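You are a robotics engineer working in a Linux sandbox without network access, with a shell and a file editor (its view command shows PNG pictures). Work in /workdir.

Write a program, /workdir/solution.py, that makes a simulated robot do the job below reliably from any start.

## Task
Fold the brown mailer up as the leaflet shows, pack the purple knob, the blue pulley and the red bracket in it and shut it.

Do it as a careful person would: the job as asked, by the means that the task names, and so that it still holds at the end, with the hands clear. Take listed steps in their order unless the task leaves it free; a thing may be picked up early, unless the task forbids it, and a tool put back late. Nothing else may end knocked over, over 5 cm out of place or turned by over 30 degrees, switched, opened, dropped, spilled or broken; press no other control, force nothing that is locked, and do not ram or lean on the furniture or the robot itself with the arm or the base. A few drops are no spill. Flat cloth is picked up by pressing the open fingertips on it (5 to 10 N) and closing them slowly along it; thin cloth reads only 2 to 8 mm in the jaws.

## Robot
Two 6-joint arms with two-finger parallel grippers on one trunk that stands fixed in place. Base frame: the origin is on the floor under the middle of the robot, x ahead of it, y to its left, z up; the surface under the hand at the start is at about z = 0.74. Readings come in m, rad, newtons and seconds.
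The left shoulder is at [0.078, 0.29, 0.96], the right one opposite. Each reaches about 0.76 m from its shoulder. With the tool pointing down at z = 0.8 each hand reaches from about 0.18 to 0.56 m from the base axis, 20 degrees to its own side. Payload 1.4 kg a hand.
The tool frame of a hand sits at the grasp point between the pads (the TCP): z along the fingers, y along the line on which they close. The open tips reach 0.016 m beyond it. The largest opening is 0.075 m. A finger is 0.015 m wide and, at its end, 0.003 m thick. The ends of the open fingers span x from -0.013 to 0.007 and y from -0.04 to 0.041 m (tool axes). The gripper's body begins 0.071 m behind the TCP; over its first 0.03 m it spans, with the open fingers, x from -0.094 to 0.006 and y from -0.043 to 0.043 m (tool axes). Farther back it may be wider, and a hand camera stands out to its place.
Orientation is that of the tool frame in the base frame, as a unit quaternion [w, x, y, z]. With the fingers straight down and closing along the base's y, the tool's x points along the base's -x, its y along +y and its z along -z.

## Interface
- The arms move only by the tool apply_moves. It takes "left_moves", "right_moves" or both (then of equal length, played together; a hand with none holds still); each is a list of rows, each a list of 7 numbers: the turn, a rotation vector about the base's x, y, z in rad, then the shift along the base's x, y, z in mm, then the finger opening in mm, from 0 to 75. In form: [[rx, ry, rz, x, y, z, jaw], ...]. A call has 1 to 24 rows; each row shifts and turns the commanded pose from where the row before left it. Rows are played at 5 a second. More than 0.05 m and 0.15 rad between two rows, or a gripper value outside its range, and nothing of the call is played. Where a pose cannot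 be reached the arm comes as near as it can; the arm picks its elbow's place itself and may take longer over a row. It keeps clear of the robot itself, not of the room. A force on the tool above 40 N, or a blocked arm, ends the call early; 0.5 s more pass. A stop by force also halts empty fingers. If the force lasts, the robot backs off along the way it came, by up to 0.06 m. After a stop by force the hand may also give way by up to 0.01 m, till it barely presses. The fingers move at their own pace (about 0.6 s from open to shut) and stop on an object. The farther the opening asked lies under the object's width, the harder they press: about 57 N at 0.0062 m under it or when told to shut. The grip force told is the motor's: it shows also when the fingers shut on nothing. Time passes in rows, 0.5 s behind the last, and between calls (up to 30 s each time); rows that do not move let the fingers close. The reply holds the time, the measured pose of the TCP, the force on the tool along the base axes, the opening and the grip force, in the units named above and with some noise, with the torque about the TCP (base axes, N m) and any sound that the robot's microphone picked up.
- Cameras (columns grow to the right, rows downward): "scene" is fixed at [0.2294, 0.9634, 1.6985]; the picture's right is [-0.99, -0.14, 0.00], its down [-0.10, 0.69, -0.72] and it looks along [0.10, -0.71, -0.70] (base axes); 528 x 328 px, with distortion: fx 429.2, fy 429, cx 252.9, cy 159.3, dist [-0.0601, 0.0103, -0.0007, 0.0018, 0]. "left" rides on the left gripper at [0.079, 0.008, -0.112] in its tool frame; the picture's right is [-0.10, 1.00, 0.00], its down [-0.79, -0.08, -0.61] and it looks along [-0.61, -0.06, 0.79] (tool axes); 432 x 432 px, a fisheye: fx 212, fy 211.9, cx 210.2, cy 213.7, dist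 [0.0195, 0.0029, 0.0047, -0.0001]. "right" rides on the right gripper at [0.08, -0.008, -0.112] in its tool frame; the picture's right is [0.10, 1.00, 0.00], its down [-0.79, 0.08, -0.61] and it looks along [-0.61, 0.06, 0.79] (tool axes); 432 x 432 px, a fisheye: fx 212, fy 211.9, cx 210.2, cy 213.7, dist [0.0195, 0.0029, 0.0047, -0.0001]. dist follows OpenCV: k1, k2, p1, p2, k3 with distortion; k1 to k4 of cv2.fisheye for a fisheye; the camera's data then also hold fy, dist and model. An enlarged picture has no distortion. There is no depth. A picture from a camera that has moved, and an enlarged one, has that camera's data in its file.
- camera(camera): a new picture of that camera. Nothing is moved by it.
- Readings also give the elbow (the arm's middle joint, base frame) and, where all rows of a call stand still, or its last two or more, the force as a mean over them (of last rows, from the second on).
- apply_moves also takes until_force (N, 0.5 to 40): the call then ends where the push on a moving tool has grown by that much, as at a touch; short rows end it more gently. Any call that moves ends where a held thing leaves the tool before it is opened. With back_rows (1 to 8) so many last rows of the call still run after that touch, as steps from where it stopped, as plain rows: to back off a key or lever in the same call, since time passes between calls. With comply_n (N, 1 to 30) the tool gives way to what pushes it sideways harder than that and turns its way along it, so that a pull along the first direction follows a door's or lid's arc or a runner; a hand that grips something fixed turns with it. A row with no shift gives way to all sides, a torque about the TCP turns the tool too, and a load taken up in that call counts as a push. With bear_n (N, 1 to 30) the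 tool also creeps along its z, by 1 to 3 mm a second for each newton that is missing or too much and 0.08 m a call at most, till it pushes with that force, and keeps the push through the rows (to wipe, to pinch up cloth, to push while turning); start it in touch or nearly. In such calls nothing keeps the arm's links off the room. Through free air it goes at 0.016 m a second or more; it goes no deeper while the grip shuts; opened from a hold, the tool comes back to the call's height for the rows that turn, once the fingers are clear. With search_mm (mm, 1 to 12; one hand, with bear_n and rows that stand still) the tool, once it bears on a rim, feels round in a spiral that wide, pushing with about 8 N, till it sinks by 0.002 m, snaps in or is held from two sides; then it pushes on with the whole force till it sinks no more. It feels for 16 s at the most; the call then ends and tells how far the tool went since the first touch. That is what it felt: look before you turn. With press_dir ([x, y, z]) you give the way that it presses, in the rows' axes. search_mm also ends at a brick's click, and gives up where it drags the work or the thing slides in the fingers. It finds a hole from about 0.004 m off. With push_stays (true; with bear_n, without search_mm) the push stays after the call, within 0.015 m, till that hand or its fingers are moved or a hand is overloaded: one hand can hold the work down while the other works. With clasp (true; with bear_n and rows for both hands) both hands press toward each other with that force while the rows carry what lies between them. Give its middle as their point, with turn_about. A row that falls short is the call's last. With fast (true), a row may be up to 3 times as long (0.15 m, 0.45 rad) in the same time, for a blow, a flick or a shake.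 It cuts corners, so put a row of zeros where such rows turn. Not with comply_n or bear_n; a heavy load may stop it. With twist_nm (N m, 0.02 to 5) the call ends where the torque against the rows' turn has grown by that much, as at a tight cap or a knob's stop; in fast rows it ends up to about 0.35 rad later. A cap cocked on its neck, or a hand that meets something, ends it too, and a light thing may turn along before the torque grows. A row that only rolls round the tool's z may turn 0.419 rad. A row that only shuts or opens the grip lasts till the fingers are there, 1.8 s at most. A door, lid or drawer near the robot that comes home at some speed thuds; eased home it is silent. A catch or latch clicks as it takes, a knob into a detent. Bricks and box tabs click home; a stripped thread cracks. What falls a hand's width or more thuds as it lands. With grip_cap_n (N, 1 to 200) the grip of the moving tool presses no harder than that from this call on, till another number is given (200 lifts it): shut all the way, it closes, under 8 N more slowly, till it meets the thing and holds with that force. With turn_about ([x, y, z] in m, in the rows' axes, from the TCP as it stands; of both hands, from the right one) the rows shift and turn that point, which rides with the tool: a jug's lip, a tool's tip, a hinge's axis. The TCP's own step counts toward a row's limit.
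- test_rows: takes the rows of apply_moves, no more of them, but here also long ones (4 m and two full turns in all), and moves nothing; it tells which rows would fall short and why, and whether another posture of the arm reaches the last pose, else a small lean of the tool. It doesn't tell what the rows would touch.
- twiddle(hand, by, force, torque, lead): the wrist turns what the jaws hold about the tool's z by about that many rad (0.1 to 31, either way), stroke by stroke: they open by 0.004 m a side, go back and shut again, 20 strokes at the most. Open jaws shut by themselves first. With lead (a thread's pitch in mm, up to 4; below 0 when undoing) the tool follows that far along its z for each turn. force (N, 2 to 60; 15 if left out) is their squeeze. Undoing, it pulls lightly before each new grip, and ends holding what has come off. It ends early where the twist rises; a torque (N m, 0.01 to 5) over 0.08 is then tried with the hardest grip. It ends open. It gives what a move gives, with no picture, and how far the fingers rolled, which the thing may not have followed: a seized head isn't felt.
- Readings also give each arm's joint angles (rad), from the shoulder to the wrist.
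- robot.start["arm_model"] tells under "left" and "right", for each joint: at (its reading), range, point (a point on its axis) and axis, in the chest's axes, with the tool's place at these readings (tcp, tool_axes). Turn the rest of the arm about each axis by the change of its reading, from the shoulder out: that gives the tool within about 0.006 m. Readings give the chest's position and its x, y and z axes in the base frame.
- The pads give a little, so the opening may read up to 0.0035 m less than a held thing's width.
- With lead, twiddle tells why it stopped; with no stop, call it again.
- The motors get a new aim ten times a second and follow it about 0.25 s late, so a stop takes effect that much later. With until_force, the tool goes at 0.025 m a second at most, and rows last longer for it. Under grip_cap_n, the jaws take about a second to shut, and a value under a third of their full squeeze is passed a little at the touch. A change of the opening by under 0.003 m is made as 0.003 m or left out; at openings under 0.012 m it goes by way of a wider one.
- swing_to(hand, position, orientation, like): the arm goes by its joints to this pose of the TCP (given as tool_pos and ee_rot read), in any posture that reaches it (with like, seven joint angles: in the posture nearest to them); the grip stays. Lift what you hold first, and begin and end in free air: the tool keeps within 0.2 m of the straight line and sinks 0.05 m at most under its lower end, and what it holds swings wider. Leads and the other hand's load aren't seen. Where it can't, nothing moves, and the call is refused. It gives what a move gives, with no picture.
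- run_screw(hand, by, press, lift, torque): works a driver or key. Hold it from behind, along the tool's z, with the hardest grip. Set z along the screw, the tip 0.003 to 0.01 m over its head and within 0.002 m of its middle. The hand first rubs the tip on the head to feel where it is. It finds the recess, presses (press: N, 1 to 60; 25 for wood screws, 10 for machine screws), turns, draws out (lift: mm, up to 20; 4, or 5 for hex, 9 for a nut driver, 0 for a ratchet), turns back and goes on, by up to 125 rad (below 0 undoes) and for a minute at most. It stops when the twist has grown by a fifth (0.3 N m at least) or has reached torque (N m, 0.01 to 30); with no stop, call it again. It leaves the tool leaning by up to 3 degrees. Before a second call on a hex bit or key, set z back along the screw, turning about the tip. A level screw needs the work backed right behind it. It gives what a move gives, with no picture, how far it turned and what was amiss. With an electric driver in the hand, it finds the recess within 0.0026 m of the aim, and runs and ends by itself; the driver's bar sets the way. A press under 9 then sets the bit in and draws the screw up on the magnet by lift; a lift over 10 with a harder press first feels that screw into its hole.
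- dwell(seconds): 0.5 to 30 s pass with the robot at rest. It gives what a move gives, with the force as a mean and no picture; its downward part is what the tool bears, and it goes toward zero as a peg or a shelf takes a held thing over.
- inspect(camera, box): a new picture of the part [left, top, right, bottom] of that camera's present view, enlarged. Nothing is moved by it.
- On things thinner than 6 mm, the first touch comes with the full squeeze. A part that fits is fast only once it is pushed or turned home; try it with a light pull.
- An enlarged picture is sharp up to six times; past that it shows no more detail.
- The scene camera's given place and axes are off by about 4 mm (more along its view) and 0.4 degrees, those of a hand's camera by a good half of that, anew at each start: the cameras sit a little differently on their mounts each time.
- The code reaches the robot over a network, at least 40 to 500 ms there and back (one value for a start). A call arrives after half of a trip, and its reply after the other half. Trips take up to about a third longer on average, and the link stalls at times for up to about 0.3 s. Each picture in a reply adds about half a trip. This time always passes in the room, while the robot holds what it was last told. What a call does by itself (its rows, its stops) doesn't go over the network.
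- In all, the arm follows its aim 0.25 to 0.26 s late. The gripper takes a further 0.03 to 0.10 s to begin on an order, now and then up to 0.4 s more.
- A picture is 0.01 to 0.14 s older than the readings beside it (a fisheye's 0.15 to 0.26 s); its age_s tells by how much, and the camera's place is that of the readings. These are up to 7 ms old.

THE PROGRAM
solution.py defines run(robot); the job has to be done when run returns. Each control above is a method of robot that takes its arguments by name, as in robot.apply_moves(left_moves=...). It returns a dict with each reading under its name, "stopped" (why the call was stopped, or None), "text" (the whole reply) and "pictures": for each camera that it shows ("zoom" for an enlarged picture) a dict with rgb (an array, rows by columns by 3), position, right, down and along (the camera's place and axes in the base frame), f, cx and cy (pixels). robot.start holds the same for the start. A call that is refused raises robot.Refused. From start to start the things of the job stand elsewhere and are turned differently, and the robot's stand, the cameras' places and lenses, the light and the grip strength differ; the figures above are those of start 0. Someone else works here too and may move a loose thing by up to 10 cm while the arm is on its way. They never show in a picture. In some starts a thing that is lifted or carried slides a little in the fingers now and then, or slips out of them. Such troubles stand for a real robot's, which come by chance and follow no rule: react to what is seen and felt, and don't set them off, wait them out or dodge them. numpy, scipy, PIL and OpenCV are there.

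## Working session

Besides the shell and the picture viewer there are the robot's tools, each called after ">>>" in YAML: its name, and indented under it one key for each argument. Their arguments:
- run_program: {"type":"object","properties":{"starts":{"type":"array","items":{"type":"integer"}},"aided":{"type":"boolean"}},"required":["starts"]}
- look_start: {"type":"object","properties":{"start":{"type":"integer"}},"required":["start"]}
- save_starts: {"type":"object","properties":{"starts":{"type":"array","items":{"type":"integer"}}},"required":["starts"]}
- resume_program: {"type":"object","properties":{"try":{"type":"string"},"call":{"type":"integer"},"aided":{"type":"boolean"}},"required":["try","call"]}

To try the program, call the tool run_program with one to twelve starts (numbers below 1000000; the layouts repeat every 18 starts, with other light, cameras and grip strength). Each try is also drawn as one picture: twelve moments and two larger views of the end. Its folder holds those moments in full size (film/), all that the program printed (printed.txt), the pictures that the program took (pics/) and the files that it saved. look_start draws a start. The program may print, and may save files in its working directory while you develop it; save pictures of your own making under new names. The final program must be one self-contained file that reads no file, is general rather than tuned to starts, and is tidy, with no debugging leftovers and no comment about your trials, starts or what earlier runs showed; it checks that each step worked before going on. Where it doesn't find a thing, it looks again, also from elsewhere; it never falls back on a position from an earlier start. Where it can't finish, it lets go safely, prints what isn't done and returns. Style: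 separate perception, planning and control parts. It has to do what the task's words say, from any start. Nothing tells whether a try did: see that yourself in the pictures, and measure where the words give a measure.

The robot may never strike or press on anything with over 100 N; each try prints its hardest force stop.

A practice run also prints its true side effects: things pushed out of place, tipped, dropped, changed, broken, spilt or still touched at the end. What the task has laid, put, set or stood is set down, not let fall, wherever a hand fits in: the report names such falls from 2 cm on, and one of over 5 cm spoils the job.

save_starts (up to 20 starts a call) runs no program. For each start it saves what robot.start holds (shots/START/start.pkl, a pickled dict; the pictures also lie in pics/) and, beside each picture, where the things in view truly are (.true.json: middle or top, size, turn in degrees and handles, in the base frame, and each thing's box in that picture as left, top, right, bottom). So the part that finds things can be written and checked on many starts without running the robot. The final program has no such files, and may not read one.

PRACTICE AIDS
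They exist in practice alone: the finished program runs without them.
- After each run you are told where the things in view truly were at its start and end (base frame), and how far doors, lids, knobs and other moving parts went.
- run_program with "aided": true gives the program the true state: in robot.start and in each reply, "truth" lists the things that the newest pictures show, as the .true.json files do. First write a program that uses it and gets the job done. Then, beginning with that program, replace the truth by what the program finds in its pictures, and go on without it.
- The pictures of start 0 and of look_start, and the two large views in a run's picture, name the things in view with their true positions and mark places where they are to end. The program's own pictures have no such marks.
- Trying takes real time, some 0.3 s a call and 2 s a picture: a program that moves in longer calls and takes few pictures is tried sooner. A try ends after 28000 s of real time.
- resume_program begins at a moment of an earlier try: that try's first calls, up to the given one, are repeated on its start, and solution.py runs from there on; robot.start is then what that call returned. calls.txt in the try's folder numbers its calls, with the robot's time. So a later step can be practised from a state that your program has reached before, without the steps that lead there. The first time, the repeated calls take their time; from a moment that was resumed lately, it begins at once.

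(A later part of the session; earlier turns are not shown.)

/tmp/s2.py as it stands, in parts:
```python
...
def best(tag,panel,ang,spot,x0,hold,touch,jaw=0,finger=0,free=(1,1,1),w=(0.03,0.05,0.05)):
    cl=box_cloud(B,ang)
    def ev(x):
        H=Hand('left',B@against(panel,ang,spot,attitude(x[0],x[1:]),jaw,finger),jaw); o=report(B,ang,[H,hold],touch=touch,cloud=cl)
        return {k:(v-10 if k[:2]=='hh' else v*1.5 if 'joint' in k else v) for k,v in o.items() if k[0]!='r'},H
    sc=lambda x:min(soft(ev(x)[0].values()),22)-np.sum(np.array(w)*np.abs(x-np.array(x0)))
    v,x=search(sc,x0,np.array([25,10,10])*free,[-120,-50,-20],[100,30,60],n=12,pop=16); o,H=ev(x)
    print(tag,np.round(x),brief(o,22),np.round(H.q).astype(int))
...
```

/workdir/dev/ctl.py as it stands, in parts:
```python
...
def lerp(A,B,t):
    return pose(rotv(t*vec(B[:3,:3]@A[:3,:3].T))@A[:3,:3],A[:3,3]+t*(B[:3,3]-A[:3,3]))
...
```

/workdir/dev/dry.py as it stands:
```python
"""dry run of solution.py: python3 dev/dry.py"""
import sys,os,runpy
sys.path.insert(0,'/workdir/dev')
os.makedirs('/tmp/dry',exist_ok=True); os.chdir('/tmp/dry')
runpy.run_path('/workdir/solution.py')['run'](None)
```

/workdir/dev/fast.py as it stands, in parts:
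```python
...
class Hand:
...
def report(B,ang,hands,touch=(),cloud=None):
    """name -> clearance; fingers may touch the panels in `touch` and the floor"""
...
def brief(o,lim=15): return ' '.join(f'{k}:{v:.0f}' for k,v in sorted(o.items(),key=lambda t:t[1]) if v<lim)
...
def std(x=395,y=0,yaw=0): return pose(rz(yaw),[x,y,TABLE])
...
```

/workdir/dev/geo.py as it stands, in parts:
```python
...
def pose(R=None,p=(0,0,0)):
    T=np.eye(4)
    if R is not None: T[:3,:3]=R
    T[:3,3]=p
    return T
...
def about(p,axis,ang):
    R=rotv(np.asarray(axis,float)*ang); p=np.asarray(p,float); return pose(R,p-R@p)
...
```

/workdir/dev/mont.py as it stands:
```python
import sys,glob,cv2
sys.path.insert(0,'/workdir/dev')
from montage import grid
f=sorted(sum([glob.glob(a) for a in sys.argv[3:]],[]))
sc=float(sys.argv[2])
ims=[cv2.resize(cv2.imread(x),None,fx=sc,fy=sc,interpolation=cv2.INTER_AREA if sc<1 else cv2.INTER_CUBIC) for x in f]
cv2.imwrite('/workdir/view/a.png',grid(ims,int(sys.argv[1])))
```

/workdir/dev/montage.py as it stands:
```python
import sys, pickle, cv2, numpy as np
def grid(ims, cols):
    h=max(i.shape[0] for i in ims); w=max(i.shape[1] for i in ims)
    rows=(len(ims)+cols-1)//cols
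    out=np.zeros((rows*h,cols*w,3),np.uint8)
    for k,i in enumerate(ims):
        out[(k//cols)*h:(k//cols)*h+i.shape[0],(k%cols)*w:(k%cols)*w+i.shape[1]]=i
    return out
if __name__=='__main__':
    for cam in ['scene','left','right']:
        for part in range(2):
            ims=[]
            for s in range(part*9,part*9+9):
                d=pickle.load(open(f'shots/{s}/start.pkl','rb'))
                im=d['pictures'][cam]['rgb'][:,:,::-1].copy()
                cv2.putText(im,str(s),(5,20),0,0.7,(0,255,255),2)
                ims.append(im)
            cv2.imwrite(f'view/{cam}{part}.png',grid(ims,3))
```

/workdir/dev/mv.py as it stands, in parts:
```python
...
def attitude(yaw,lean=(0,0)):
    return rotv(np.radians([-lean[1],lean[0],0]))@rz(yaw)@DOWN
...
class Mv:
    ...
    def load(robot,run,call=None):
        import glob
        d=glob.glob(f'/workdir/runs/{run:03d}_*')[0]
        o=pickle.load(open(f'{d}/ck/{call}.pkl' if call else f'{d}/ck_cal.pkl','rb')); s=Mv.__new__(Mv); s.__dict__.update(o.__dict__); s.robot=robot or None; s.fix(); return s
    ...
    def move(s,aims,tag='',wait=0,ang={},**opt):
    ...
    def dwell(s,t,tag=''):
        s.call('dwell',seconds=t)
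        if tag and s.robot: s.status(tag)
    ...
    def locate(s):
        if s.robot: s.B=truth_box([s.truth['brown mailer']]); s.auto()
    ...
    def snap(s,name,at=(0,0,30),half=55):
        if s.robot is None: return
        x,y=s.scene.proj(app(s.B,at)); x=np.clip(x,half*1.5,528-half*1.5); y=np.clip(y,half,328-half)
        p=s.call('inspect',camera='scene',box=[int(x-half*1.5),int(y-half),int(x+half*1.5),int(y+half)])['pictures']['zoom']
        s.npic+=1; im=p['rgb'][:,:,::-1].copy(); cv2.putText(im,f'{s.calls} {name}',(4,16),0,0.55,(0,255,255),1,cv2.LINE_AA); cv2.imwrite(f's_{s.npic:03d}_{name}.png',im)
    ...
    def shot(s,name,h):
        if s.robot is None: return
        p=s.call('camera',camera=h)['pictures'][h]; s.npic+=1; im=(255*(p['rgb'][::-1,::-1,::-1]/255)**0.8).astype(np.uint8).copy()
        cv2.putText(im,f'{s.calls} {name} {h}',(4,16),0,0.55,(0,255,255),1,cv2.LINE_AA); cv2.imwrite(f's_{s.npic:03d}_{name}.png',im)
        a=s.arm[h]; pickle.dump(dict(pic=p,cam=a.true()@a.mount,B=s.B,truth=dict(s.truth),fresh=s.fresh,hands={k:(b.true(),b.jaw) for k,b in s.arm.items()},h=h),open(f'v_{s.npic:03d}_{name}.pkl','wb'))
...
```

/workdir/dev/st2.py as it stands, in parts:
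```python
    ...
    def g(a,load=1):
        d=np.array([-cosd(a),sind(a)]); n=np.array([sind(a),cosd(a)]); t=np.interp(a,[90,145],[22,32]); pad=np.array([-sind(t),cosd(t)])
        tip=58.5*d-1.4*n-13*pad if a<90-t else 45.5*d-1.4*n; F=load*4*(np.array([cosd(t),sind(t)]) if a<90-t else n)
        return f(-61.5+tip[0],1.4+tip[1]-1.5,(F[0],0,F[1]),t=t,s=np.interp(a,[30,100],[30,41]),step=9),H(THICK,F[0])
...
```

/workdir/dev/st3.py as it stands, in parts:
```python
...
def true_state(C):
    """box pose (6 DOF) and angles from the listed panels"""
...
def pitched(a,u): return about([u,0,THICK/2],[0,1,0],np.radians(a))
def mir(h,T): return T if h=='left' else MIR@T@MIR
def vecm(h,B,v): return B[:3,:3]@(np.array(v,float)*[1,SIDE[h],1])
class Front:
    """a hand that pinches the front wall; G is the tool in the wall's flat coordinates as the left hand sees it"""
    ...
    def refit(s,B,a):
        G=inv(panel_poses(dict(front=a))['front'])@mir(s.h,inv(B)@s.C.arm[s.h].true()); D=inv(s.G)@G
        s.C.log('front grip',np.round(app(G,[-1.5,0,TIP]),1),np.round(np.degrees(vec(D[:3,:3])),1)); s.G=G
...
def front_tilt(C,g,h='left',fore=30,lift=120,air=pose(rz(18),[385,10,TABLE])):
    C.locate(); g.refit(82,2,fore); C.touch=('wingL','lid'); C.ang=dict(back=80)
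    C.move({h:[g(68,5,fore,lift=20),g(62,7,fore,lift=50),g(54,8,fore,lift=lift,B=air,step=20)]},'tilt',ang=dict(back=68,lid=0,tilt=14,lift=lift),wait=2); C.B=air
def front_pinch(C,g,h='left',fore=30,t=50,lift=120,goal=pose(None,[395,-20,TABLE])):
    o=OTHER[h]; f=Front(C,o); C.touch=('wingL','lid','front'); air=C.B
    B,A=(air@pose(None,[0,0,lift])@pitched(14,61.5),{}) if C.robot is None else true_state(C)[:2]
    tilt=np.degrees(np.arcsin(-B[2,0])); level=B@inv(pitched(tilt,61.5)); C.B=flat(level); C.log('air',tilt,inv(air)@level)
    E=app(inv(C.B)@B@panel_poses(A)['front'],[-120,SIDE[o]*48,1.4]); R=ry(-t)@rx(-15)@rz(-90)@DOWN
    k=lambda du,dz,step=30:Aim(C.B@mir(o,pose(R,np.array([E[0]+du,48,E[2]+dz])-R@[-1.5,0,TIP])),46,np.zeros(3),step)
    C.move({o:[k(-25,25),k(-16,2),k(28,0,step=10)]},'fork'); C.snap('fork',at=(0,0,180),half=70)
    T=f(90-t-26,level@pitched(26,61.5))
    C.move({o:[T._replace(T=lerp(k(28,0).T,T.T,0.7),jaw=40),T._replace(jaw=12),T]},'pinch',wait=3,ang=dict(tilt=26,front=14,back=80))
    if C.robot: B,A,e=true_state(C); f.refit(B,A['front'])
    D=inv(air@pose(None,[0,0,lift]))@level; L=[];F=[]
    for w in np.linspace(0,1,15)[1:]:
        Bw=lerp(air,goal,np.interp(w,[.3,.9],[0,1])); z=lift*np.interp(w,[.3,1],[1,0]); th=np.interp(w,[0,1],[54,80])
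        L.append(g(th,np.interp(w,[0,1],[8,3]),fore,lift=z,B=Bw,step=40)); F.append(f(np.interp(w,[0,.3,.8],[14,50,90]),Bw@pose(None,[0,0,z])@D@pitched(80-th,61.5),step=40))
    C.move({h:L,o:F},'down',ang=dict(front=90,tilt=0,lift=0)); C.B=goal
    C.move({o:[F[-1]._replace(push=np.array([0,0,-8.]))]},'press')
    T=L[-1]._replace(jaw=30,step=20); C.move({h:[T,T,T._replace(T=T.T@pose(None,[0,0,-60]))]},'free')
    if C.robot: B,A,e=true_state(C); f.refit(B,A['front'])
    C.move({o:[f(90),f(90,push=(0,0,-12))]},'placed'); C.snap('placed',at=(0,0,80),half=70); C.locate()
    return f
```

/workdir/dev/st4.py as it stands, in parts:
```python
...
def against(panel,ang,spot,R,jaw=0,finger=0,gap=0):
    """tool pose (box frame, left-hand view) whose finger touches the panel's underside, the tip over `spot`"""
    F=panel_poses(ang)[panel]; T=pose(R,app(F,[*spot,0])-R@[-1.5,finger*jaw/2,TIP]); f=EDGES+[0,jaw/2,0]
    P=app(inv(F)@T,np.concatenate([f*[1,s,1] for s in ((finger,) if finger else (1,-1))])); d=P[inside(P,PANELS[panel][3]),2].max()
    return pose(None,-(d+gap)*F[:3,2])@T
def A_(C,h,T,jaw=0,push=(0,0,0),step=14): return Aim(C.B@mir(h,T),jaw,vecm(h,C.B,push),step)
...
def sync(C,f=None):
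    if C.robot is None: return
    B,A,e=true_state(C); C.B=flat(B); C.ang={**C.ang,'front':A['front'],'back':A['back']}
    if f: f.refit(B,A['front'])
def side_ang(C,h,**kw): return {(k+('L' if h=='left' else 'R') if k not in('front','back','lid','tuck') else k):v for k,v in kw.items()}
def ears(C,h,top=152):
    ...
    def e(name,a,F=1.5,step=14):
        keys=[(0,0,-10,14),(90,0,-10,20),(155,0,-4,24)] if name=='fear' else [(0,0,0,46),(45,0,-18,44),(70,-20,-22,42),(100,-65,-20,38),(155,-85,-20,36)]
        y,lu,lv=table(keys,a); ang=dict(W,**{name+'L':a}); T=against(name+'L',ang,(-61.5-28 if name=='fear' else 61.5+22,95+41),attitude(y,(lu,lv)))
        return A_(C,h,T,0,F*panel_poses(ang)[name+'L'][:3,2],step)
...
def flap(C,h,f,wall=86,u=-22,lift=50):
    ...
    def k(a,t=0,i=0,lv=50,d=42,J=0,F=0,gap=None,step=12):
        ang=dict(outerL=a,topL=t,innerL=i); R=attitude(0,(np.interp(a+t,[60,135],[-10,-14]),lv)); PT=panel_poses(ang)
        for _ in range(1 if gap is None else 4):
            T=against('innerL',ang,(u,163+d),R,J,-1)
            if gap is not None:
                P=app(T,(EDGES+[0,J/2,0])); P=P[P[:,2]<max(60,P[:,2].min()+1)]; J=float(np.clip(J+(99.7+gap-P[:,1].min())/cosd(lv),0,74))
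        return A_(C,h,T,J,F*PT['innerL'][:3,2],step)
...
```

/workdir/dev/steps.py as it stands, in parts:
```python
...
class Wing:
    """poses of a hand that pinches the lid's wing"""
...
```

>>> resume_program:
  try: "041_start13"
  call: 64
  aided: true

```text
start 13: the program ran to its end; ended at 162 s after 40 calls; force stops 0; side effects: mailer front is still touched; mailer left side is still touched; mailer left inner is still touched; picture: runs/042_start13/film.png
truly, at the start (base frame, m): brown mailer middle [0.369, -0.002, 0.741], turned -97.0 degrees; purple knob middle [0.638, 0.151, 0.75], turned -125.0 degrees; brown mailer inside top [0.373, -0.003, 0.743], turned -97.0 degrees; blue pulley middle [0.572, -0.274, 0.75], turned 41.0 degrees; red bracket middle [0.464, -0.272, 0.75], turned 70.0 degrees; brown mailer left front ear middle [0.296, 0.13, 0.741], turned to -0.0 degrees (shut 90.0, open 0.0); brown mailer front wall middle [0.28, 0.009, 0.741], turned to 0.0 degrees (shut 90.0, open 0.0); bearing plate middle [0.37, -0.47, 0.744], turned -90.0 degrees; brown mailer left outer wall middle [0.385, 0.124, 0.741], turned to 0.0 degrees (shut 90.0, open 0.0); brown mailer left wall top middle [0.389, 0.157, 0.741], turned to 0.0 degrees (shut 90.0, open 0.0); brown mailer left inner wall middle [0.393, 0.188, 0.741], turned to 0.0 degrees (shut 90.0, open 0.0); spacer tube middle [0.456, -0.502, 0.763], turned -90.0 degrees; spacer tube middle [0.456, -0.45, 0.763], turned -90.0 degrees; brown mailer left back ear middle [0.473, 0.108, 0.741], turned to 0.0 degrees (shut 90.0, open 0.0); brown mailer right front ear middle [0.266, -0.113, 0.741], turned to -0.0 degrees (shut 90.0, open 0.0); brown mailer back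 wall middle [0.459, -0.013, 0.741], turned to -0.0 degrees (shut 90.0, open 0.0)
truly, at the end (base frame, m): brown mailer middle [0.415, -0.019, 0.741], turned -90.0 degrees; purple knob middle [0.638, 0.151, 0.75], turned -125.0 degrees; brown mailer inside top [0.419, -0.019, 0.743], turned -90.0 degrees; blue pulley middle [0.572, -0.274, 0.75], turned 41.0 degrees; red bracket middle [0.464, -0.272, 0.75], turned 70.0 degrees; brown mailer left front ear middle [0.38, 0.076, 0.769], turned to 89.5 degrees (shut 90.0, open 0.0); brown mailer left inner wall middle [0.415, 0.055, 0.789], turned to 109.9 degrees (shut 90.0, open 0.0); brown mailer left wall top middle [0.415, 0.079, 0.803], turned to 16.1 degrees (shut 90.0, open 0.0); brown mailer left outer wall middle [0.415, 0.08, 0.771], turned to 89.6 degrees (shut 90.0, open 0.0); brown mailer front wall middle [0.353, -0.019, 0.77], turned to 89.5 degrees (shut 90.0, open 0.0); brown mailer right front ear middle [0.353, -0.141, 0.769], turned to -1.4 degrees (shut 90.0, open 0.0); brown mailer left back ear middle [0.458, 0.076, 0.776], turned to 89.4 degrees (shut 90.0, open 0.0); brown mailer right outer wall middle [0.415, -0.146, 0.742], turned to 0.3 degrees (shut 90.0, open 0.0); brown mailer back wall middle [0.485, -0.019, 0.769], turned to 73.1 degrees (shut 90.0, open 0.0); brown mailer right wall top middle [0.415, -0.179, 0.742], turned to 0.5 degrees (shut 90.0, open 0.0); brown mailer left lid wing middle [0.507, 0.089, 0.857], turned to 10.5 degrees (shut 90.0, open 0.0)
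truly, parts that move: brown mailer left front ear turns from 90 (shut) to 0 (open) degrees: -0 at the start, -0 to 158.6 on the way, 89.5 at the end; brown mailer front wall turns from 90 (shut) to 0 (open) degrees: 0 at the start, 0 to 90.6 on the way, 89.5 at the end; brown mailer left outer wall turns from 90 (shut) to 0 (open) degrees: 0 at the start, 0 to 90.5 on the way, 89.6 at the end; brown mailer left wall top turns from 90 (shut) to 0 (open) degrees: 0 at the start, -0.1 to 46.3 on the way, 16.1 at the end; brown mailer left inner wall turns from 90 (shut) to 0 (open) degrees: 0 at the start, 0 to 109.9 on the way, 109.9 at the end; brown mailer left back ear turns from 90 (shut) to 0 (open) degrees: 0 at the start, -1.1 to 153.5 on the way, 89.4 at the end; brown mailer right front ear turns from 90 (shut) to 0 (open) degrees: -0 at the start, -1.5 to 0.4 on the way, -1.4 at the end; brown mailer back wall turns from 90 (shut) to 0 (open) degrees: -0 at the start, -0 to 85.2 on the way, 73.1 at the end
```

```bash
cd /workdir; R=$(ls -d runs/*|tail -1); cat $R/log.txt | cut -c1-260; python3 dev/mont.py 4 1.0 "$R/s_*.png"
```

```text
[66 t106] hold r:e(1,-0,-0) F(-1,3,13) w2.5 front=84 box(0,-0,1) 
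[66 t106] front grip [-94.3  40.2   2.7] [0.5 1.1 0.1]
[68 t111] f0 l:e(-3,2,-3) F(-2,1,1)  box(0,-0,0) 
[70 t115] f100 l:e(-3,-3,1) F(-4,2,1) fearL=104 box(0,-0,-1) 
[72 t118] fover l:e(-5,0,-0) F(1,1,1) fearL=159 box(0,-0,-1) 
[74 t120] foff l:e(-0,-1,0) F(-0,-1,-2) fearL=89 box(0,-0,-1) 
[76 t124] b0 l:e(-1,-1,-3) F(-1,1,2)  box(0,-0,-1) 
[78 t128] b100 l:e(-3,-3,1) F(2,-0,-2) back=76 bearL=99 wingL=10 box(1,-1,-1) 
[80 t133] bover l:e(7,-4,5) F(0,1,2) back=69 bearL=154 box(1,-1,-1) 
[82 t135] boff l:e(-2,-1,-3) F(2,-2,-1) bearL=85 box(1,-1,-1) 
[83 t138] lift l:e(-3,-3,-0) F(1,1,1) r:e(5,4,3) F(1,1,0) w2.5 front=60 box(1,2,0) tilt25
[84 t140] under l:e(-3,-1,-1) F(2,2,-2)  box(1,2,0) tilt25
[86 t142] down l:e(-4,0,-5) F(3,2,-2) r:e(4,2,0) F(-4,-0,14) w2.5 front=85 outerL=17 topL=8 innerL=7 box(5,2,0) 
[88 t146] up l:e(0,-1,1) F(-2,2,-2) bearL=88 outerL=86 box(5,2,0) 
[91 t149] t68 l:e(0,-6,2) F(-0,-1,4) r:e(5,2,0) F(-0,-0,13) w2.5 front=90 bearL=98 outerL=90 topL=46 innerL=26 box(5,2,0) 
[93 t150] t90 l:e(-1,-2,1) F(-4,4,4) bearL=96 topL=35 innerL=62 box(5,2,0) 
[96 t152] i32 l:e(-1,2,12) F(-3,4,9) bearL=92 topL=18 innerL=94 box(5,2,0) 
[98 t154] i62 l:e(-0,-5,22) F(-3,10,13) r(-3,2,-1) w41.5 bearL=90 topL=11 innerL=108 box(5,2,0) 
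[101 t158] shut l:e(1,-12,28) F(-2,3,15) r(-4,0,-1) w39.1 back=71 box(5,2,0) 
[101 t158] rce: 54.9
right_joint angles: [0.548, 0.567, 0.0, 1.915, 0.524, 1.155, -0.923]
right_elbow: [0.1981, -0.216, 1.1829]
left joints allow a turn about the tool's z of: [2.793, -1.396]
chest position: [-0.0004, 0.0001, 0.9601]
chest axes: [[1.0, 0.0, 0.0004], [0.0, 1.0, -0.0001], [-0.0004, 0.0001, 1.0]]
[104 t162] open l:e(1,-10,28) F(-3,3,15) r(-3,0,-0) w34.1 back=73 topL=16 innerL=110 box(5,2,0) 
```

View /workdir/view/a.png

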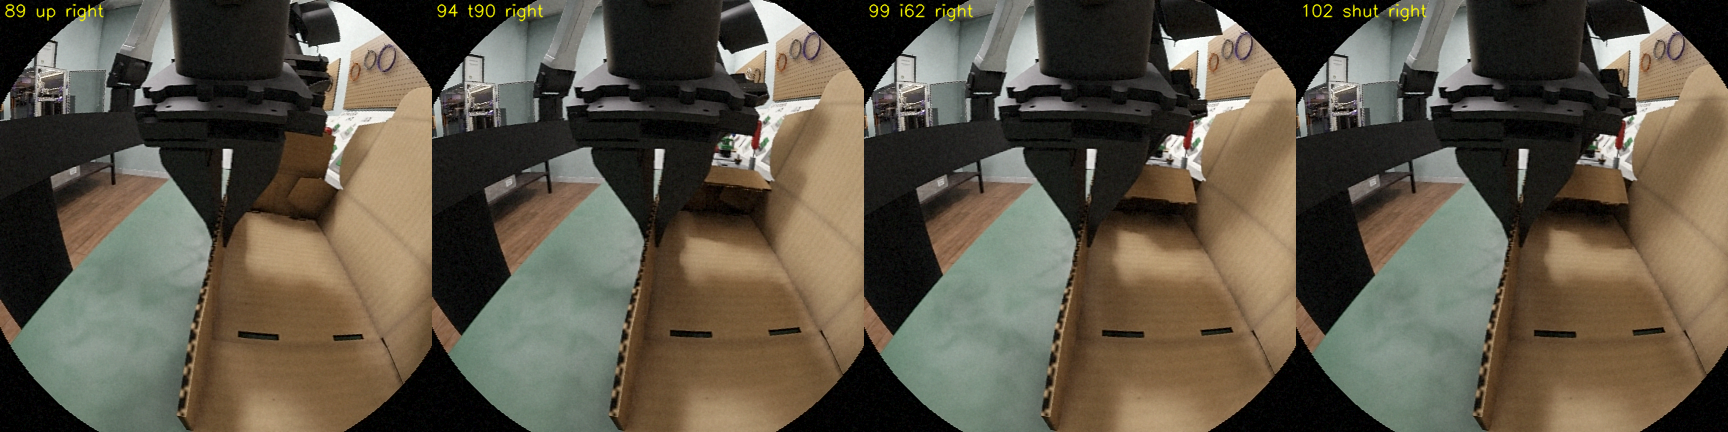

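```bash
cd /workdir; python3 - <<'E'
import sys; sys.path.insert(0,'/workdir/dev')
from st4 import *
for c in range(66,105):
    C=Mv.load(None,42,c)
    B,a,e=true_state(C); fr=lambda k:('%.0f'%a[k])+('' if 'brown mailer '+TRUE[k] in C.fresh else '?')
    if c%2==0 or c>88: print(c,round(e,1),*[k+'='+fr(k) for k in('front','back','lid','wingL','bearL','fearL','outerL','topL','innerL')])
E
```

```text
66 0.2 front=84 back=78 lid=-1? wingL=7 bearL=-1 fearL=0? outerL=0? topL=0 innerL=-0
68 0.2 front=84 back=78 lid=-2? wingL=7? bearL=-1? fearL=0 outerL=0 topL=0 innerL=-0
70 0.2 front=84 back=78 lid=-1? wingL=7 bearL=-1 fearL=104 outerL=0 topL=0 innerL=-0
72 0.2 front=84 back=78 lid=-1? wingL=7 bearL=-1 fearL=159 outerL=0 topL=0 innerL=-0
74 0.2 front=84 back=78 lid=-1? wingL=7 bearL=-1 fearL=89 outerL=0 topL=0 innerL=-0
76 0.2 front=84 back=78 lid=-1? wingL=7 bearL=-1 fearL=89 outerL=0 topL=0 innerL=-0
78 0.2 front=84 back=76 lid=-0? wingL=10 bearL=99 fearL=88 outerL=0 topL=0 innerL=-0
80 0.2 front=84 back=69 lid=-0 wingL=10 bearL=154 fearL=88 outerL=0 topL=0 innerL=-0
82 0.2 front=84 back=69 lid=-1? wingL=10 bearL=85 fearL=88 outerL=0 topL=0 innerL=-0
84 0.2 front=60 back=69 lid=-0? wingL=10? bearL=85 fearL=88 outerL=0 topL=-0 innerL=-0
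86 0.2 front=85 back=69 lid=-0? wingL=10? bearL=85 fearL=88 outerL=17 topL=8 innerL=7
88 0.2 front=85 back=69 lid=-0? wingL=10 bearL=88 fearL=89 outerL=86 topL=7 innerL=6
89 0.2 front=85 back=69 lid=-0? wingL=10 bearL=88 fearL=89 outerL=86 topL=7 innerL=6
90 0.2 front=85 back=69 lid=-0? wingL=10 bearL=88 fearL=89 outerL=86 topL=7 innerL=6
91 0.2 front=90 back=69 lid=-0? wingL=10 bearL=98 fearL=90 outerL=90 topL=46 innerL=26
92 0.2 front=90 back=69 lid=-0? wingL=10 bearL=98 fearL=90 outerL=90 topL=46 innerL=26
93 0.2 front=90 back=69 lid=-0? wingL=10 bearL=96 fearL=90 outerL=90 topL=35 innerL=62
94 0.2 front=90 back=69 lid=-0? wingL=10 bearL=95 fearL=90 outerL=90 topL=35 innerL=62
95 0.2 front=90 back=69 lid=-0? wingL=10 bearL=95 fearL=90 outerL=90 topL=35 innerL=62
96 0.2 front=90 back=69 lid=-0? wingL=10 bearL=92 fearL=90 outerL=90 topL=18 innerL=94
97 0.2 front=90 back=69 lid=-0? wingL=10 bearL=92 fearL=90 outerL=90 topL=18 innerL=94
98 0.2 front=90 back=70 lid=-0? wingL=10 bearL=90 fearL=90 outerL=90 topL=11 innerL=108
99 0.2 front=90 back=70 lid=-0? wingL=10 bearL=90 fearL=90 outerL=90 topL=11 innerL=108
100 0.2 front=90 back=70 lid=-0? wingL=10 bearL=90 fearL=90 outerL=90 topL=11 innerL=107
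101 0.2 front=90 back=71 lid=-1? wingL=10 bearL=90 fearL=90 outerL=90 topL=12 innerL=109
102 0.2 front=90 back=71 lid=-1? wingL=10 bearL=90 fearL=90 outerL=90 topL=12 innerL=109
103 0.2 front=90 back=72 lid=-0? wingL=10 bearL=90 fearL=90 outerL=90 topL=12 innerL=109
104 0.2 front=90 back=73 lid=-0? wingL=10 bearL=89 fearL=90 outerL=90 topL=16 innerL=110
```

```bash
cd /workdir; cat > /tmp/s1.py <<'E'
import sys; sys.path.insert(0,'/workdir/dev')
from st3 import *
from fast import *
C=Mv.load(None,40,53); g=Wing(C,'left',182)
for yaw in (0,-10,-20):
 for Y in (-40,60):
  for fore in (30,38):
    for phi in (0,-8):
        B=std(395,Y,yaw); ang=dict(back=158,lid=-6,wingL=phi); H=Hand('left',g(158,phi,fore,lid=-6,B=B).T,3)
        print(yaw,Y,fore,phi,np.round(H.q).astype(int),brief(report(B,ang,[H],touch=('wingL','lid')),40))
E
python3 /tmp/s1.py
```

```text
0 -40 30 0 [  27   59  162 -114   55  -75] l.joint:-26 l.plat:-10 l.tbl:18 l.rail+/wingL:34 l.rail-/wingL:34 l.cam/innerL:35 l.f+/tuck:35 l.f-/tuck:35
0 -40 30 -8 [ 26  45 163 -93  53 -84] l.joint:-5 l.plat:13 l.rail+/wingL:34 l.rail-/wingL:34 l.f+/tuck:35 l.f-/tuck:35 l.tbl:39
0 -40 38 0 [  34   56  164 -112   69  -74] l.joint:-24 l.plat:-10 l.f+/tuck:26 l.f-/tuck:26 l.tbl:28 l.rail+/wingL:32 l.rail-/wingL:32
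0 -40 38 -8 [ 33  44 164 -93  67 -82] l.joint:-5 l.plat:13 l.f+/tuck:26 l.f-/tuck:26 l.rail+/wingL:32 l.rail-/wingL:32
0 60 30 0 [  -2   56  167 -103   28  -93] l.joint:-15 l.plat:-3 l.tbl:18 l.rail+/wingL:34 l.rail-/wingL:34 l.cam/innerL:35 l.f+/tuck:35 l.f-/tuck:35
0 60 30 -8 [  -2   38  166  -70   30 -108] l.joint:9 l.rail+/wingL:34 l.rail-/wingL:34 l.f+/tuck:35 l.f-/tuck:35 l.plat:36 l.tbl:39
0 60 38 0 [   4   59  170 -114   41  -87] l.joint:-26 l.plat:-1 l.f+/tuck:26 l.f-/tuck:26 l.tbl:28 l.rail+/wingL:32 l.rail-/wingL:32
0 60 38 -8 [  4  42 171 -87  42 -99] l.joint:1 l.f+/tuck:26 l.f-/tuck:26 l.plat:27 l.rail+/wingL:32 l.rail-/wingL:32
-10 -40 30 0 [ 17  52 156 -94  36 -84] l.joint:-6 l.plat:17 l.tbl:18 l.rail+/wingL:34 l.rail-/wingL:34 l.cam/innerL:35 l.f+/tuck:35 l.f-/tuck:35
-10 -40 30 -8 [ 17  39 155 -69  37 -98] l.joint:19 l.rail+/wingL:34 l.rail-/wingL:34 l.f+/tuck:35 l.f-/tuck:35 l.tbl:39
-10 -40 38 0 [ 22  50 159 -96  49 -83] l.joint:-8 l.plat:7 l.f+/tuck:26 l.f-/tuck:26 l.tbl:28 l.rail+/wingL:32 l.rail-/wingL:32
-10 -40 38 -8 [ 22  39 158 -76  49 -93] l.joint:12 l.f+/tuck:26 l.f-/tuck:26 l.rail+/wingL:32 l.rail-/wingL:32 l.plat:37
-10 60 30 0 [  -8   40  154  -48   16 -121] l.joint:-3 l.tbl:18 l.rail+/wingL:34 l.rail-/wingL:34 l.cam/innerL:35 l.f+/tuck:35 l.f-/tuck:35
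-10 60 30 -8 [  -7   32  150  -21   21 -137] l.joint:-19 l.rail+/wingL:34 l.rail-/wingL:34 l.f+/tuck:35 l.f-/tuck:35 l.tbl:39
-10 60 38 0 [  -4   43  162  -73   26 -105] l.joint:13 l.f+/tuck:26 l.f-/tuck:26 l.tbl:28 l.rail+/wingL:32 l.rail-/wingL:32 l.plat:35
-10 60 38 -8 [  -3   32  159  -48   29 -120] l.joint:-2 l.f+/tuck:26 l.f-/tuck:26 l.rail+/wingL:32 l.rail-/wingL:32
-20 -40 30 0 [  11   45  145  -63   23 -101] l.joint:17 l.tbl:18 l.rail+/wingL:34 l.rail-/wingL:34 l.cam/innerL:35 l.f+/tuck:35 l.f-/tuck:35
-20 -40 30 -8 [  12   37  141  -35   25 -118] l.joint:-0 l.rail+/wingL:34 l.rail-/wingL:34 l.f+/tuck:35 l.f-/tuck:35 l.tbl:39
-20 -40 38 0 [ 15  44 150 -73  33 -95] l.joint:15 l.f+/tuck:26 l.f-/tuck:26 l.tbl:28 l.rail+/wingL:32 l.rail-/wingL:32
-20 -40 38 -8 [  15   36  148  -52   35 -108] l.joint:10 l.f+/tuck:26 l.f-/tuck:26 l.rail+/wingL:32 l.rail-/wingL:32
-20 60 30 0 [  -9   42  130   18   14 -166] l.joint:-48 l.tbl:18 l.rail+/wingL:34 l.rail-/wingL:34 l.cam/innerL:35 l.f+/tuck:35 l.f-/tuck:35
-20 60 30 -8 [  -8   39  128   24   20 -170] l.joint:-52 l.rail+/wingL:34 l.rail-/wingL:34 l.f+/tuck:35 l.f-/tuck:35 l.tbl:39
-20 60 38 0 [  -8   36  145  -24   18 -134] l.joint:-16 l.f+/tuck:26 l.f-/tuck:26 l.tbl:28 l.rail+/wingL:32 l.rail-/wingL:32
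-20 60 38 -8 [  -6   32  142   -8   23 -146] l.joint:-28 l.f+/tuck:26 l.f-/tuck:26 l.rail+/wingL:32 l.rail-/wingL:32
```

```bash
cd /workdir; python3 - <<'E'
s=open('dev/st3.py').read()
s+='''
def back_crease(C,g,h='left',fore=30,top=156):
    o=OTHER[h]; C.touch=('wingL','lid','back'); C.ang=dict(back=96,wingL=4); p=at(C,o,lean=(0,20))
    C.move({h:[g(110,2,fore,lid=-2,push=(0,0,-6)),g(124,0,fore,lid=-4,push=(0,0,-6)),g(138,0,fore,lid=-6,push=(0,0,-6))],o:[p((-40,240,120)),p((45,220,90))]},'138',ang=dict(back=132,lid=0,wingL=0))
    def k(a,F,dz=0): return p((61.5-47*cosd(180-a)+1.4*sind(a),40,1.4+47*sind(a)+1.4+dz),push=(0,0,-F),step=30 if dz else 8)
    C.move({o:[p((36,130,65)),k(134,0,18),k(136,3)]},'land')
    C.move({o:[k(143,6),k(150,8),k(top,9)],h:[g(143,-1,fore,lid=-8,push=(0,0,-4)),g(148,-3,fore,lid=-10,push=(0,0,-4)),g(152,-5,fore,lid=-10,push=(0,0,-4))]},'crease',ang=dict(back=top,lid=-10))
    C.dwell(9,'held')
    C.move({o:[k(146,0),k(140,0,25),p((36,130,70)),p((30,230,100))],h:[g(142,0,fore,lid=-6,push=(0,0,-5))]},'off',ang=dict(back=136,lid=0))
    C.move({h:[g(125,0,fore,lid=-4,push=(0,0,-4)),g(105,0,fore,lid=-3,push=(0,0,-2)),g(90,2,fore,lid=-1)],o:[at(C,o,yaw=-40,lean=(-15,25))((-110,190,160))]},'90',ang=dict(back=90,lid=-1))
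'''
s=s.replace("C.locate(); g.refit(82,2,fore)","C.locate(); g.refit(89,2,fore)").replace("g(68,5,fore,lift=20),g(62,7,fore,lift=50),g(54,8,fore,lift=lift,B=air,step=20)","g(76,5,fore,lift=20),g(68,7,fore,lift=50),g(60,8,fore,lift=lift,B=air,step=20)")
s=s.replace("th=np.interp(w,[0,1],[54,80])","th=np.interp(w,[0,1],[60,87])").replace("@D@pitched(80-th,61.5)","@lerp(D,np.eye(4),min(1,w*1.5))@pitched((87-th)*26/27,61.5)")
s=s.replace("f=Front(C,o); C.touch=('wingL','lid','front'); air=C.B","f=Front(C,o,56,22); C.touch=('wingL','lid','front'); air=C.B").replace("[-120,SIDE[o]*48,1.4]); R=ry(-t)@rx(-15)","[-120,SIDE[o]*56,1.4]); R=ry(-t)@rx(-22)").replace("np.array([E[0]+du,48,E[2]+dz])","np.array([E[0]+du,56,E[2]+dz])")
s=s.replace("k=lambda du,dz,step=30:Aim(C.B@mir(o,pose(R,","k=lambda du,dz,step=30:Aim(C.B@about([0,SIDE[o]*56,E[2]],[1,0,0],np.arcsin(B[2,1]))@mir(o,pose(R,")
s=s.replace("; C.snap('fork',at=(0,0,180),half=70)","; C.shot('fork',o)").replace("C.snap('placed',at=(0,0,80),half=70); C.locate()","C.shot('placed',h); C.locate()")
s=s.replace("C.move({o:[k(-25,25),k(-16,2),k(28,0,step=10)]},'fork')","C.move({o:[k(-25,25)]},'pre'); C.shot('air',o); C.move({o:[k(-16,2),k(28,0,step=10)]},'fork')")
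open('dev/st3.py','w').write(s)
s=open('dev/st4.py').read()
s=s.replace("else 61.5+22,95+41","else 61.5+12,95+41")
open('dev/st4.py','w').write(s)
E
cat > solution.py <<'E'
import sys; sys.path.insert(0,'/workdir/dev')
from st4 import *
def run(robot):
    C=Mv.load(robot,40,46); g=Wing(C,'left',181); g.dv=4.6; back_crease(C,g); front_tilt(C,g); f=front_pinch(C,g)
    C.ang=dict(front=87,back=87); sync(C,f); ears(C,'left'); sync(C); flap(C,'left',f,u=-22)
E
Q=1 python3 dev/dry.py | sed 's/r.f.\/front:[-0-9@]* //'
```

```text
138 n12 [18, 23, 165, -72, 46, -70] [1, 49, 69, 70, 68, 1]
land n11 r.cam/tuck:1@10 [23, 54, 73, 53, 69, 25]
crease n3 r.cam/tuck:10@0 [23, 53, 77, 49, 69, 25] [21, 33, 169, -85, 49, -80]
off n11 [-1, 45, 74, 69, 68, -1] [19, 30, 168, -85, 48, -71]
90 n10 [9, 26, 113, 15, 32, -65] [8, -7, 128, 48, 65, -28]
tilt n13 [0, 22, 93, 46, 30, -40]
pre n14 [51, -30, 156, 7, 93, -66]
fork n6 [44, -12, 153, -8, 87, -70]
pinch n8 [42, -14, 146, 1, 85, -71]
down n18 l.palm/wingL:-9@12 l.f-/tuck:-8@16 [10, 31, 106, 21, 32, -66] [32, 29, 115, 30, 69, -52]
press n2 [32, 29, 115, 30, 69, -52]
free n7 [3, 29, 100, 41, 30, -81]
placed n4 [32, 29, 115, 30, 69, -52]
f0 n22 l.platR:5@21 [33, 16, 138, 6, 84, 32]
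f100 n11 l.palm/wingL:9@10 [28, 29, 119, 10, 76, 28]
fover n13 l.j5/tuck:4@2 l.palm/wingL:7@0 [31, 31, 116, 12, 72, 32]
foff n6 l.j5/tuck:6@0 l.palm/wingL:8@2 [26, 21, 118, 20, 76, 26]
b0 n12 l.f-/wingL:9@0 [8, 58, 83, 28, 44, 9]
b100 n18 l.f-/wingL:-5@10 l.f-/fearL:10@17 [26, 29, 132, -23, 66, -32]
bover n16 l.rail+/fearL:2@6 l.rail-/wingL:6@0 [33, 33, 126, -21, 71, -47]
boff n7 l.rail-/wingL:1@4 l.f-/fearL:4@0 [20, 19, 136, -15, 62, -30]
lift n13 [-11, 40, 126, 12, 39, -14] [34, 20, 115, 35, 72, -51]
under n4 [-5, 38, 130, 1, 39, -3]
down n5 [-3, 32, 128, 7, 39, -1] [34, 27, 120, 24, 72, -51]
up n15 [23, 15, 122, 16, 67, 26]
t68 n7 [29, 21, 122, 9, 77, 30] [32, 29, 115, 30, 69, -52]
t90 n2 [31, 24, 121, 9, 80, 31]
i32 n4 [36, 29, 114, 16, 91, 34]
i62 n4 [39, 33, 109, 23, 99, 36]
shut n9 [38, 33, 111, 21, 98, 35]
open n6 [38, 33, 111, 21, 98, 35]
```

```bash
cd /workdir; cat > /tmp/s3.py <<'E'
exec(open('/tmp/s2.py').read().split("if __name__")[0])
f=Front(C,'right',54,22); hold=Hand('right',f(85).T,3)
for a,x0 in ((-15,(0,-10,14)),(45,(0,-10,14)),(90,(0,-10,20)),(125,(0,-10,20)),(152,(0,-10,20))):
    best(f'fear{a}','fearL',dict(front=85,back=91,fearL=a),(-61.5-28,95+42),x0,hold,('fearL',),w=(0.05,0.05,0.05))
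for a,x0 in ((-18,(0,0,45)),(20,(0,-10,45)),(50,(0,-20,42)),(75,(-10,-25,42)),(100,(-40,-25,36)),(125,(-60,-25,32)),(150,(-70,-25,30))):
    best(f'bear{a}','bearL',dict(front=85,back=90,fearL=85,bearL=a,wingL=4),(61.5+14,95+44),x0,hold,('bearL',),w=(0.05,0.05,0.05))
E
time python3 /tmp/s3.py
```

```text
fear-15 [ 1. -6. 12.]  [ 27  19 133  16  82  29]
fear45 [  0. -10.  14.]  [ 22  24 125  17  81  23]
fear90 [  5. -27.  26.]  [ 23  21 139 -16  78  32]
fear125 [  0. -25.  20.]  [ 30  22 133  -6  85  31]
fear152 [ -4. -21.  20.] l.f-/front:18 l.f+/front:18 [ 32  24 128  -1  84  29]
bear-18 [ 0.  0. 45.]  [ 5 59 77 39 45  7]
bear20 [  0. -10.  45.]  [  4  46 105  13  46  11]
bear50 [  6. -20.  45.]  [  6  39 123 -12  49  23]
bear75 [ 28. -27.  42.]  [  9  38 134 -31  55  49]
bear100 [-87. -14.  36.] l.f-/fearL:7 l.rail-/wingL:13 l.palm/wingL:17 l.f+/fearL:20 [ 23  30 127  -6  63 -57]
bear125 [-58. -28.  26.] l.f-/fearL:4 l.rail-/lid:7 l.rail+/fearL:7 l.f+/fearL:8 l.palm/lid:10 hh.palm:13 hh.rail+:18 [ 31  29 129 -16  83 -24]
bear150 [-70. -31.  28.] hh.palm:6 l.palm/fearL:7 l.rail+/fearL:8 l.rail-/fearL:8 l.f-/fearL:13 hh.f-:15 l.f+/fearL:17 hh.rail+:18 hh.rail-:18 hh.f+:21 [ 34  32 129 -23  85 -34]
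real	0m8.271s
user	0m8.445s
sys	0m0.024s
```

```bash
cd /workdir; python3 - <<'E'
s=open('dev/st3.py').read()
s=s.replace("th=np.interp(w,[0,1],[60,87])","th=np.interp(w,[0,1],[60,80])").replace("pitched((87-th)*26/27,61.5)","pitched((80-th)*26/20,61.5)")
s=s.replace("p=at(C,o,lean=(0,20))","p=at(C,o,yaw=-40,lean=(0,20))")
open('dev/st3.py','w').write(s)
s=open('dev/st4.py').read()
s=s.replace("else 61.5+12,95+41","else 61.5+21,95+42").replace("[(0,0,-10,14),(90,0,-10,20),(155,0,-4,24)]","[(0,0,-6,14),(45,0,-10,16),(90,0,-18,22),(155,0,-14,22)]")
s+='''
def nudge(C,h,to=96):
    C.touch=tuple(side_ang(C,h,wing=0)); R=attitude(0,(0,50)); p=at(C,h,lean=(0,50)); b=C.ang['back']
    k=lambda a,F=0:A_(C,h,against('wingL',dict(back=a),(185,116),R),0,(-F,0,0))
    s=k(min(b,80)-10); out=lambda A,d:A._replace(T=pose(None,vecm(h,C.B,d))@A.T,step=30,push=np.zeros(3))
    C.move({h:[p((10,190,100)),out(s,(0,55,0)),s]},'n0')
    C.move({h:[k(82,1),k(90,1.5),k(to,1.5)]},'nudge',ang=dict(back=92),wait=3)
    C.move({h:[k(84),out(k(84),(0,60,0))]},'noff',ang=dict(back=90))
'''
open('dev/st4.py','w').write(s)
E
cat > solution.py <<'E'
import sys; sys.path.insert(0,'/workdir/dev')
from st4 import *
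def run(robot):
    C=Mv.load(robot,40,46); g=Wing(C,'left',181); g.dv=4.6; back_crease(C,g); front_tilt(C,g); f=front_pinch(C,g)
    C.ang=dict(front=85,back=81); C.move({'right':[f(85,push=(0,0,-12))]}); sync(C,f); ears(C,'left'); sync(C); nudge(C,'left'); sync(C); flap(C,'left',f,u=-22)
E
python3 dev/dry.py | sed 's/r.f.\/front:[-0-9@]* //'
```

```text
land n11 r.cam/wingR:8@10
down n18 l.palm/wingL:-7@12 l.f-/tuck:-7@10
f0 n22 r.f-/front:3@0
f100 n11 r.f-/front:3@0
fover n13 r.f-/front:3@0
foff n6 r.f-/front:3@0
b0 n12 r.f-/front:3@0
b100 n18 l.rail-/wingL:1@14 r.f-/front:3@0
bover n16 l.f-/fearL:9@2
boff n7 r.f-/front:3@0
n0 n19 r.f-/front:3@0
nudge n9 r.f-/front:3@0
noff n5 r.f-/front:3@0
lift n8 r.f-/front:0@7
under n4 r.f-/front:0@0
down n5 r.f-/front:-3@0
up n15 r.f+/front:3@0
t68 n7 r.f+/front:-1@0
t90 n2 l.palm/wingL:9@0
i32 n4 l.j5/tuck:-0@3 l.palm/wingL:9@0
i62 n4 l.j5/tuck:0@0
shut n9 l.j5/tuck:-0@4
open n6 l.j5/tuck:-0@0
```

```bash
cd /workdir; sed -i 's/\[60,135\],\[-10,-14\]/[60,135],[-10,-19]/; s/(70,-20,-22,42),(100,-65,-20,38)/(70,-20,-24,44),(100,-75,-20,39)/' dev/st4.py; sed -i 's/u=-22/u=-24/' solution.py; python3 dev/dry.py | sed 's/r.f.\/front:[-0-9@]* *//' | tail -18
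```

```text
foff n6 
b0 n12 
b100 n20 l.f+/wingL:5@12
bover n14 
boff n7 
n0 n21 
nudge n9 
noff n5 
lift n8 
under n4 
down n5 
up n15 
t68 n7 
t90 n2 
i32 n4 
i62 n4 
shut n9 
open n6 
```

>>> resume_program:
  try: "040_start13"
  call: 46
  aided: true

```text
start 13: the program ran to its end; ended at 181 s after 70 calls; force stops 0; side effects: mailer front is still touched; mailer left inner is still touched; picture: runs/043_start13/film.png
truly, at the start (base frame, m): brown mailer middle [0.369, -0.002, 0.741], turned -97.0 degrees; purple knob middle [0.638, 0.151, 0.75], turned -125.0 degrees; brown mailer inside top [0.373, -0.003, 0.743], turned -97.0 degrees; blue pulley middle [0.572, -0.274, 0.75], turned 41.0 degrees; red bracket middle [0.464, -0.272, 0.75], turned 70.0 degrees; brown mailer left front ear middle [0.296, 0.13, 0.741], turned to -0.0 degrees (shut 90.0, open 0.0); brown mailer front wall middle [0.28, 0.009, 0.741], turned to 0.0 degrees (shut 90.0, open 0.0); bearing plate middle [0.37, -0.47, 0.744], turned -90.0 degrees; brown mailer left outer wall middle [0.385, 0.124, 0.741], turned to 0.0 degrees (shut 90.0, open 0.0); brown mailer left wall top middle [0.389, 0.157, 0.741], turned to 0.0 degrees (shut 90.0, open 0.0); brown mailer left inner wall middle [0.393, 0.188, 0.741], turned to 0.0 degrees (shut 90.0, open 0.0); spacer tube middle [0.456, -0.502, 0.763], turned -90.0 degrees; spacer tube middle [0.456, -0.45, 0.763], turned -90.0 degrees; brown mailer left back ear middle [0.473, 0.108, 0.741], turned to 0.0 degrees (shut 90.0, open 0.0); brown mailer right front ear middle [0.266, -0.113, 0.741], turned to -0.0 degrees (shut 90.0, open 0.0); brown mailer back wall middle [0.459, -0.013, 0.741], turned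 to -0.0 degrees (shut 90.0, open 0.0)
truly, at the end (base frame, m): brown mailer middle [0.402, -0.019, 0.741], turned -91.0 degrees; purple knob middle [0.638, 0.151, 0.75], turned -125.0 degrees; brown mailer inside top [0.406, -0.019, 0.743], turned -91.0 degrees; blue pulley middle [0.572, -0.274, 0.75], turned 41.0 degrees; red bracket middle [0.464, -0.272, 0.75], turned 70.0 degrees; brown mailer left front ear middle [0.369, 0.076, 0.77], turned to 90.9 degrees (shut 90.0, open 0.0); brown mailer left inner wall middle [0.403, 0.062, 0.779], turned to 108.4 degrees (shut 90.0, open 0.0); brown mailer left outer wall middle [0.403, 0.079, 0.771], turned to 89.2 degrees (shut 90.0, open 0.0); brown mailer left wall top middle [0.403, 0.077, 0.802], turned to 45.4 degrees (shut 90.0, open 0.0); brown mailer front wall middle [0.34, -0.018, 0.77], turned to 89.3 degrees (shut 90.0, open 0.0); brown mailer right front ear middle [0.338, -0.14, 0.769], turned to 0.5 degrees (shut 90.0, open 0.0); brown mailer left back ear middle [0.443, 0.075, 0.773], turned to 89.4 degrees (shut 90.0, open 0.0); brown mailer right outer wall middle [0.399, -0.147, 0.742], turned to 0.7 degrees (shut 90.0, open 0.0); brown mailer right wall top middle [0.399, -0.179, 0.742], turned to -0.0 degrees (shut 90.0, open 0.0); brown mailer back wall middle [0.468, -0.021, 0.77], turned to 80.3 degrees (shut 90.0, open 0.0); brown mailer left lid wing middle [0.481, 0.087, 0.86], turned to 10.1 degrees (shut 90.0, open 0.0)
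truly, parts that move: brown mailer left front ear turns from 90 (shut) to 0 (open) degrees: -0 at the start, -0 to 165.1 on the way, 90.9 at the end; brown mailer front wall turns from 90 (shut) to 0 (open) degrees: 0 at the start, 0 to 89.8 on the way, 89.3 at the end; brown mailer left outer wall turns from 90 (shut) to 0 (open) degrees: 0 at the start, 0 to 90.5 on the way, 89.2 at the end; brown mailer left wall top turns from 90 (shut) to 0 (open) degrees: 0 at the start, 0 to 62.2 on the way, 45.4 at the end; brown mailer left inner wall turns from 90 (shut) to 0 (open) degrees: 0 at the start, 0 to 119.4 on the way, 108.4 at the end; brown mailer left back ear turns from 90 (shut) to 0 (open) degrees: 0 at the start, -10.6 to 150.9 on the way, 89.4 at the end; brown mailer right front ear turns from 90 (shut) to 0 (open) degrees: -0 at the start, -0 to 0.5 on the way, 0.5 at the end; brown mailer back wall turns from 90 (shut) to 0 (open) degrees: -0 at the start, -0 to 141.1 on the way, 80.3 at the end
```

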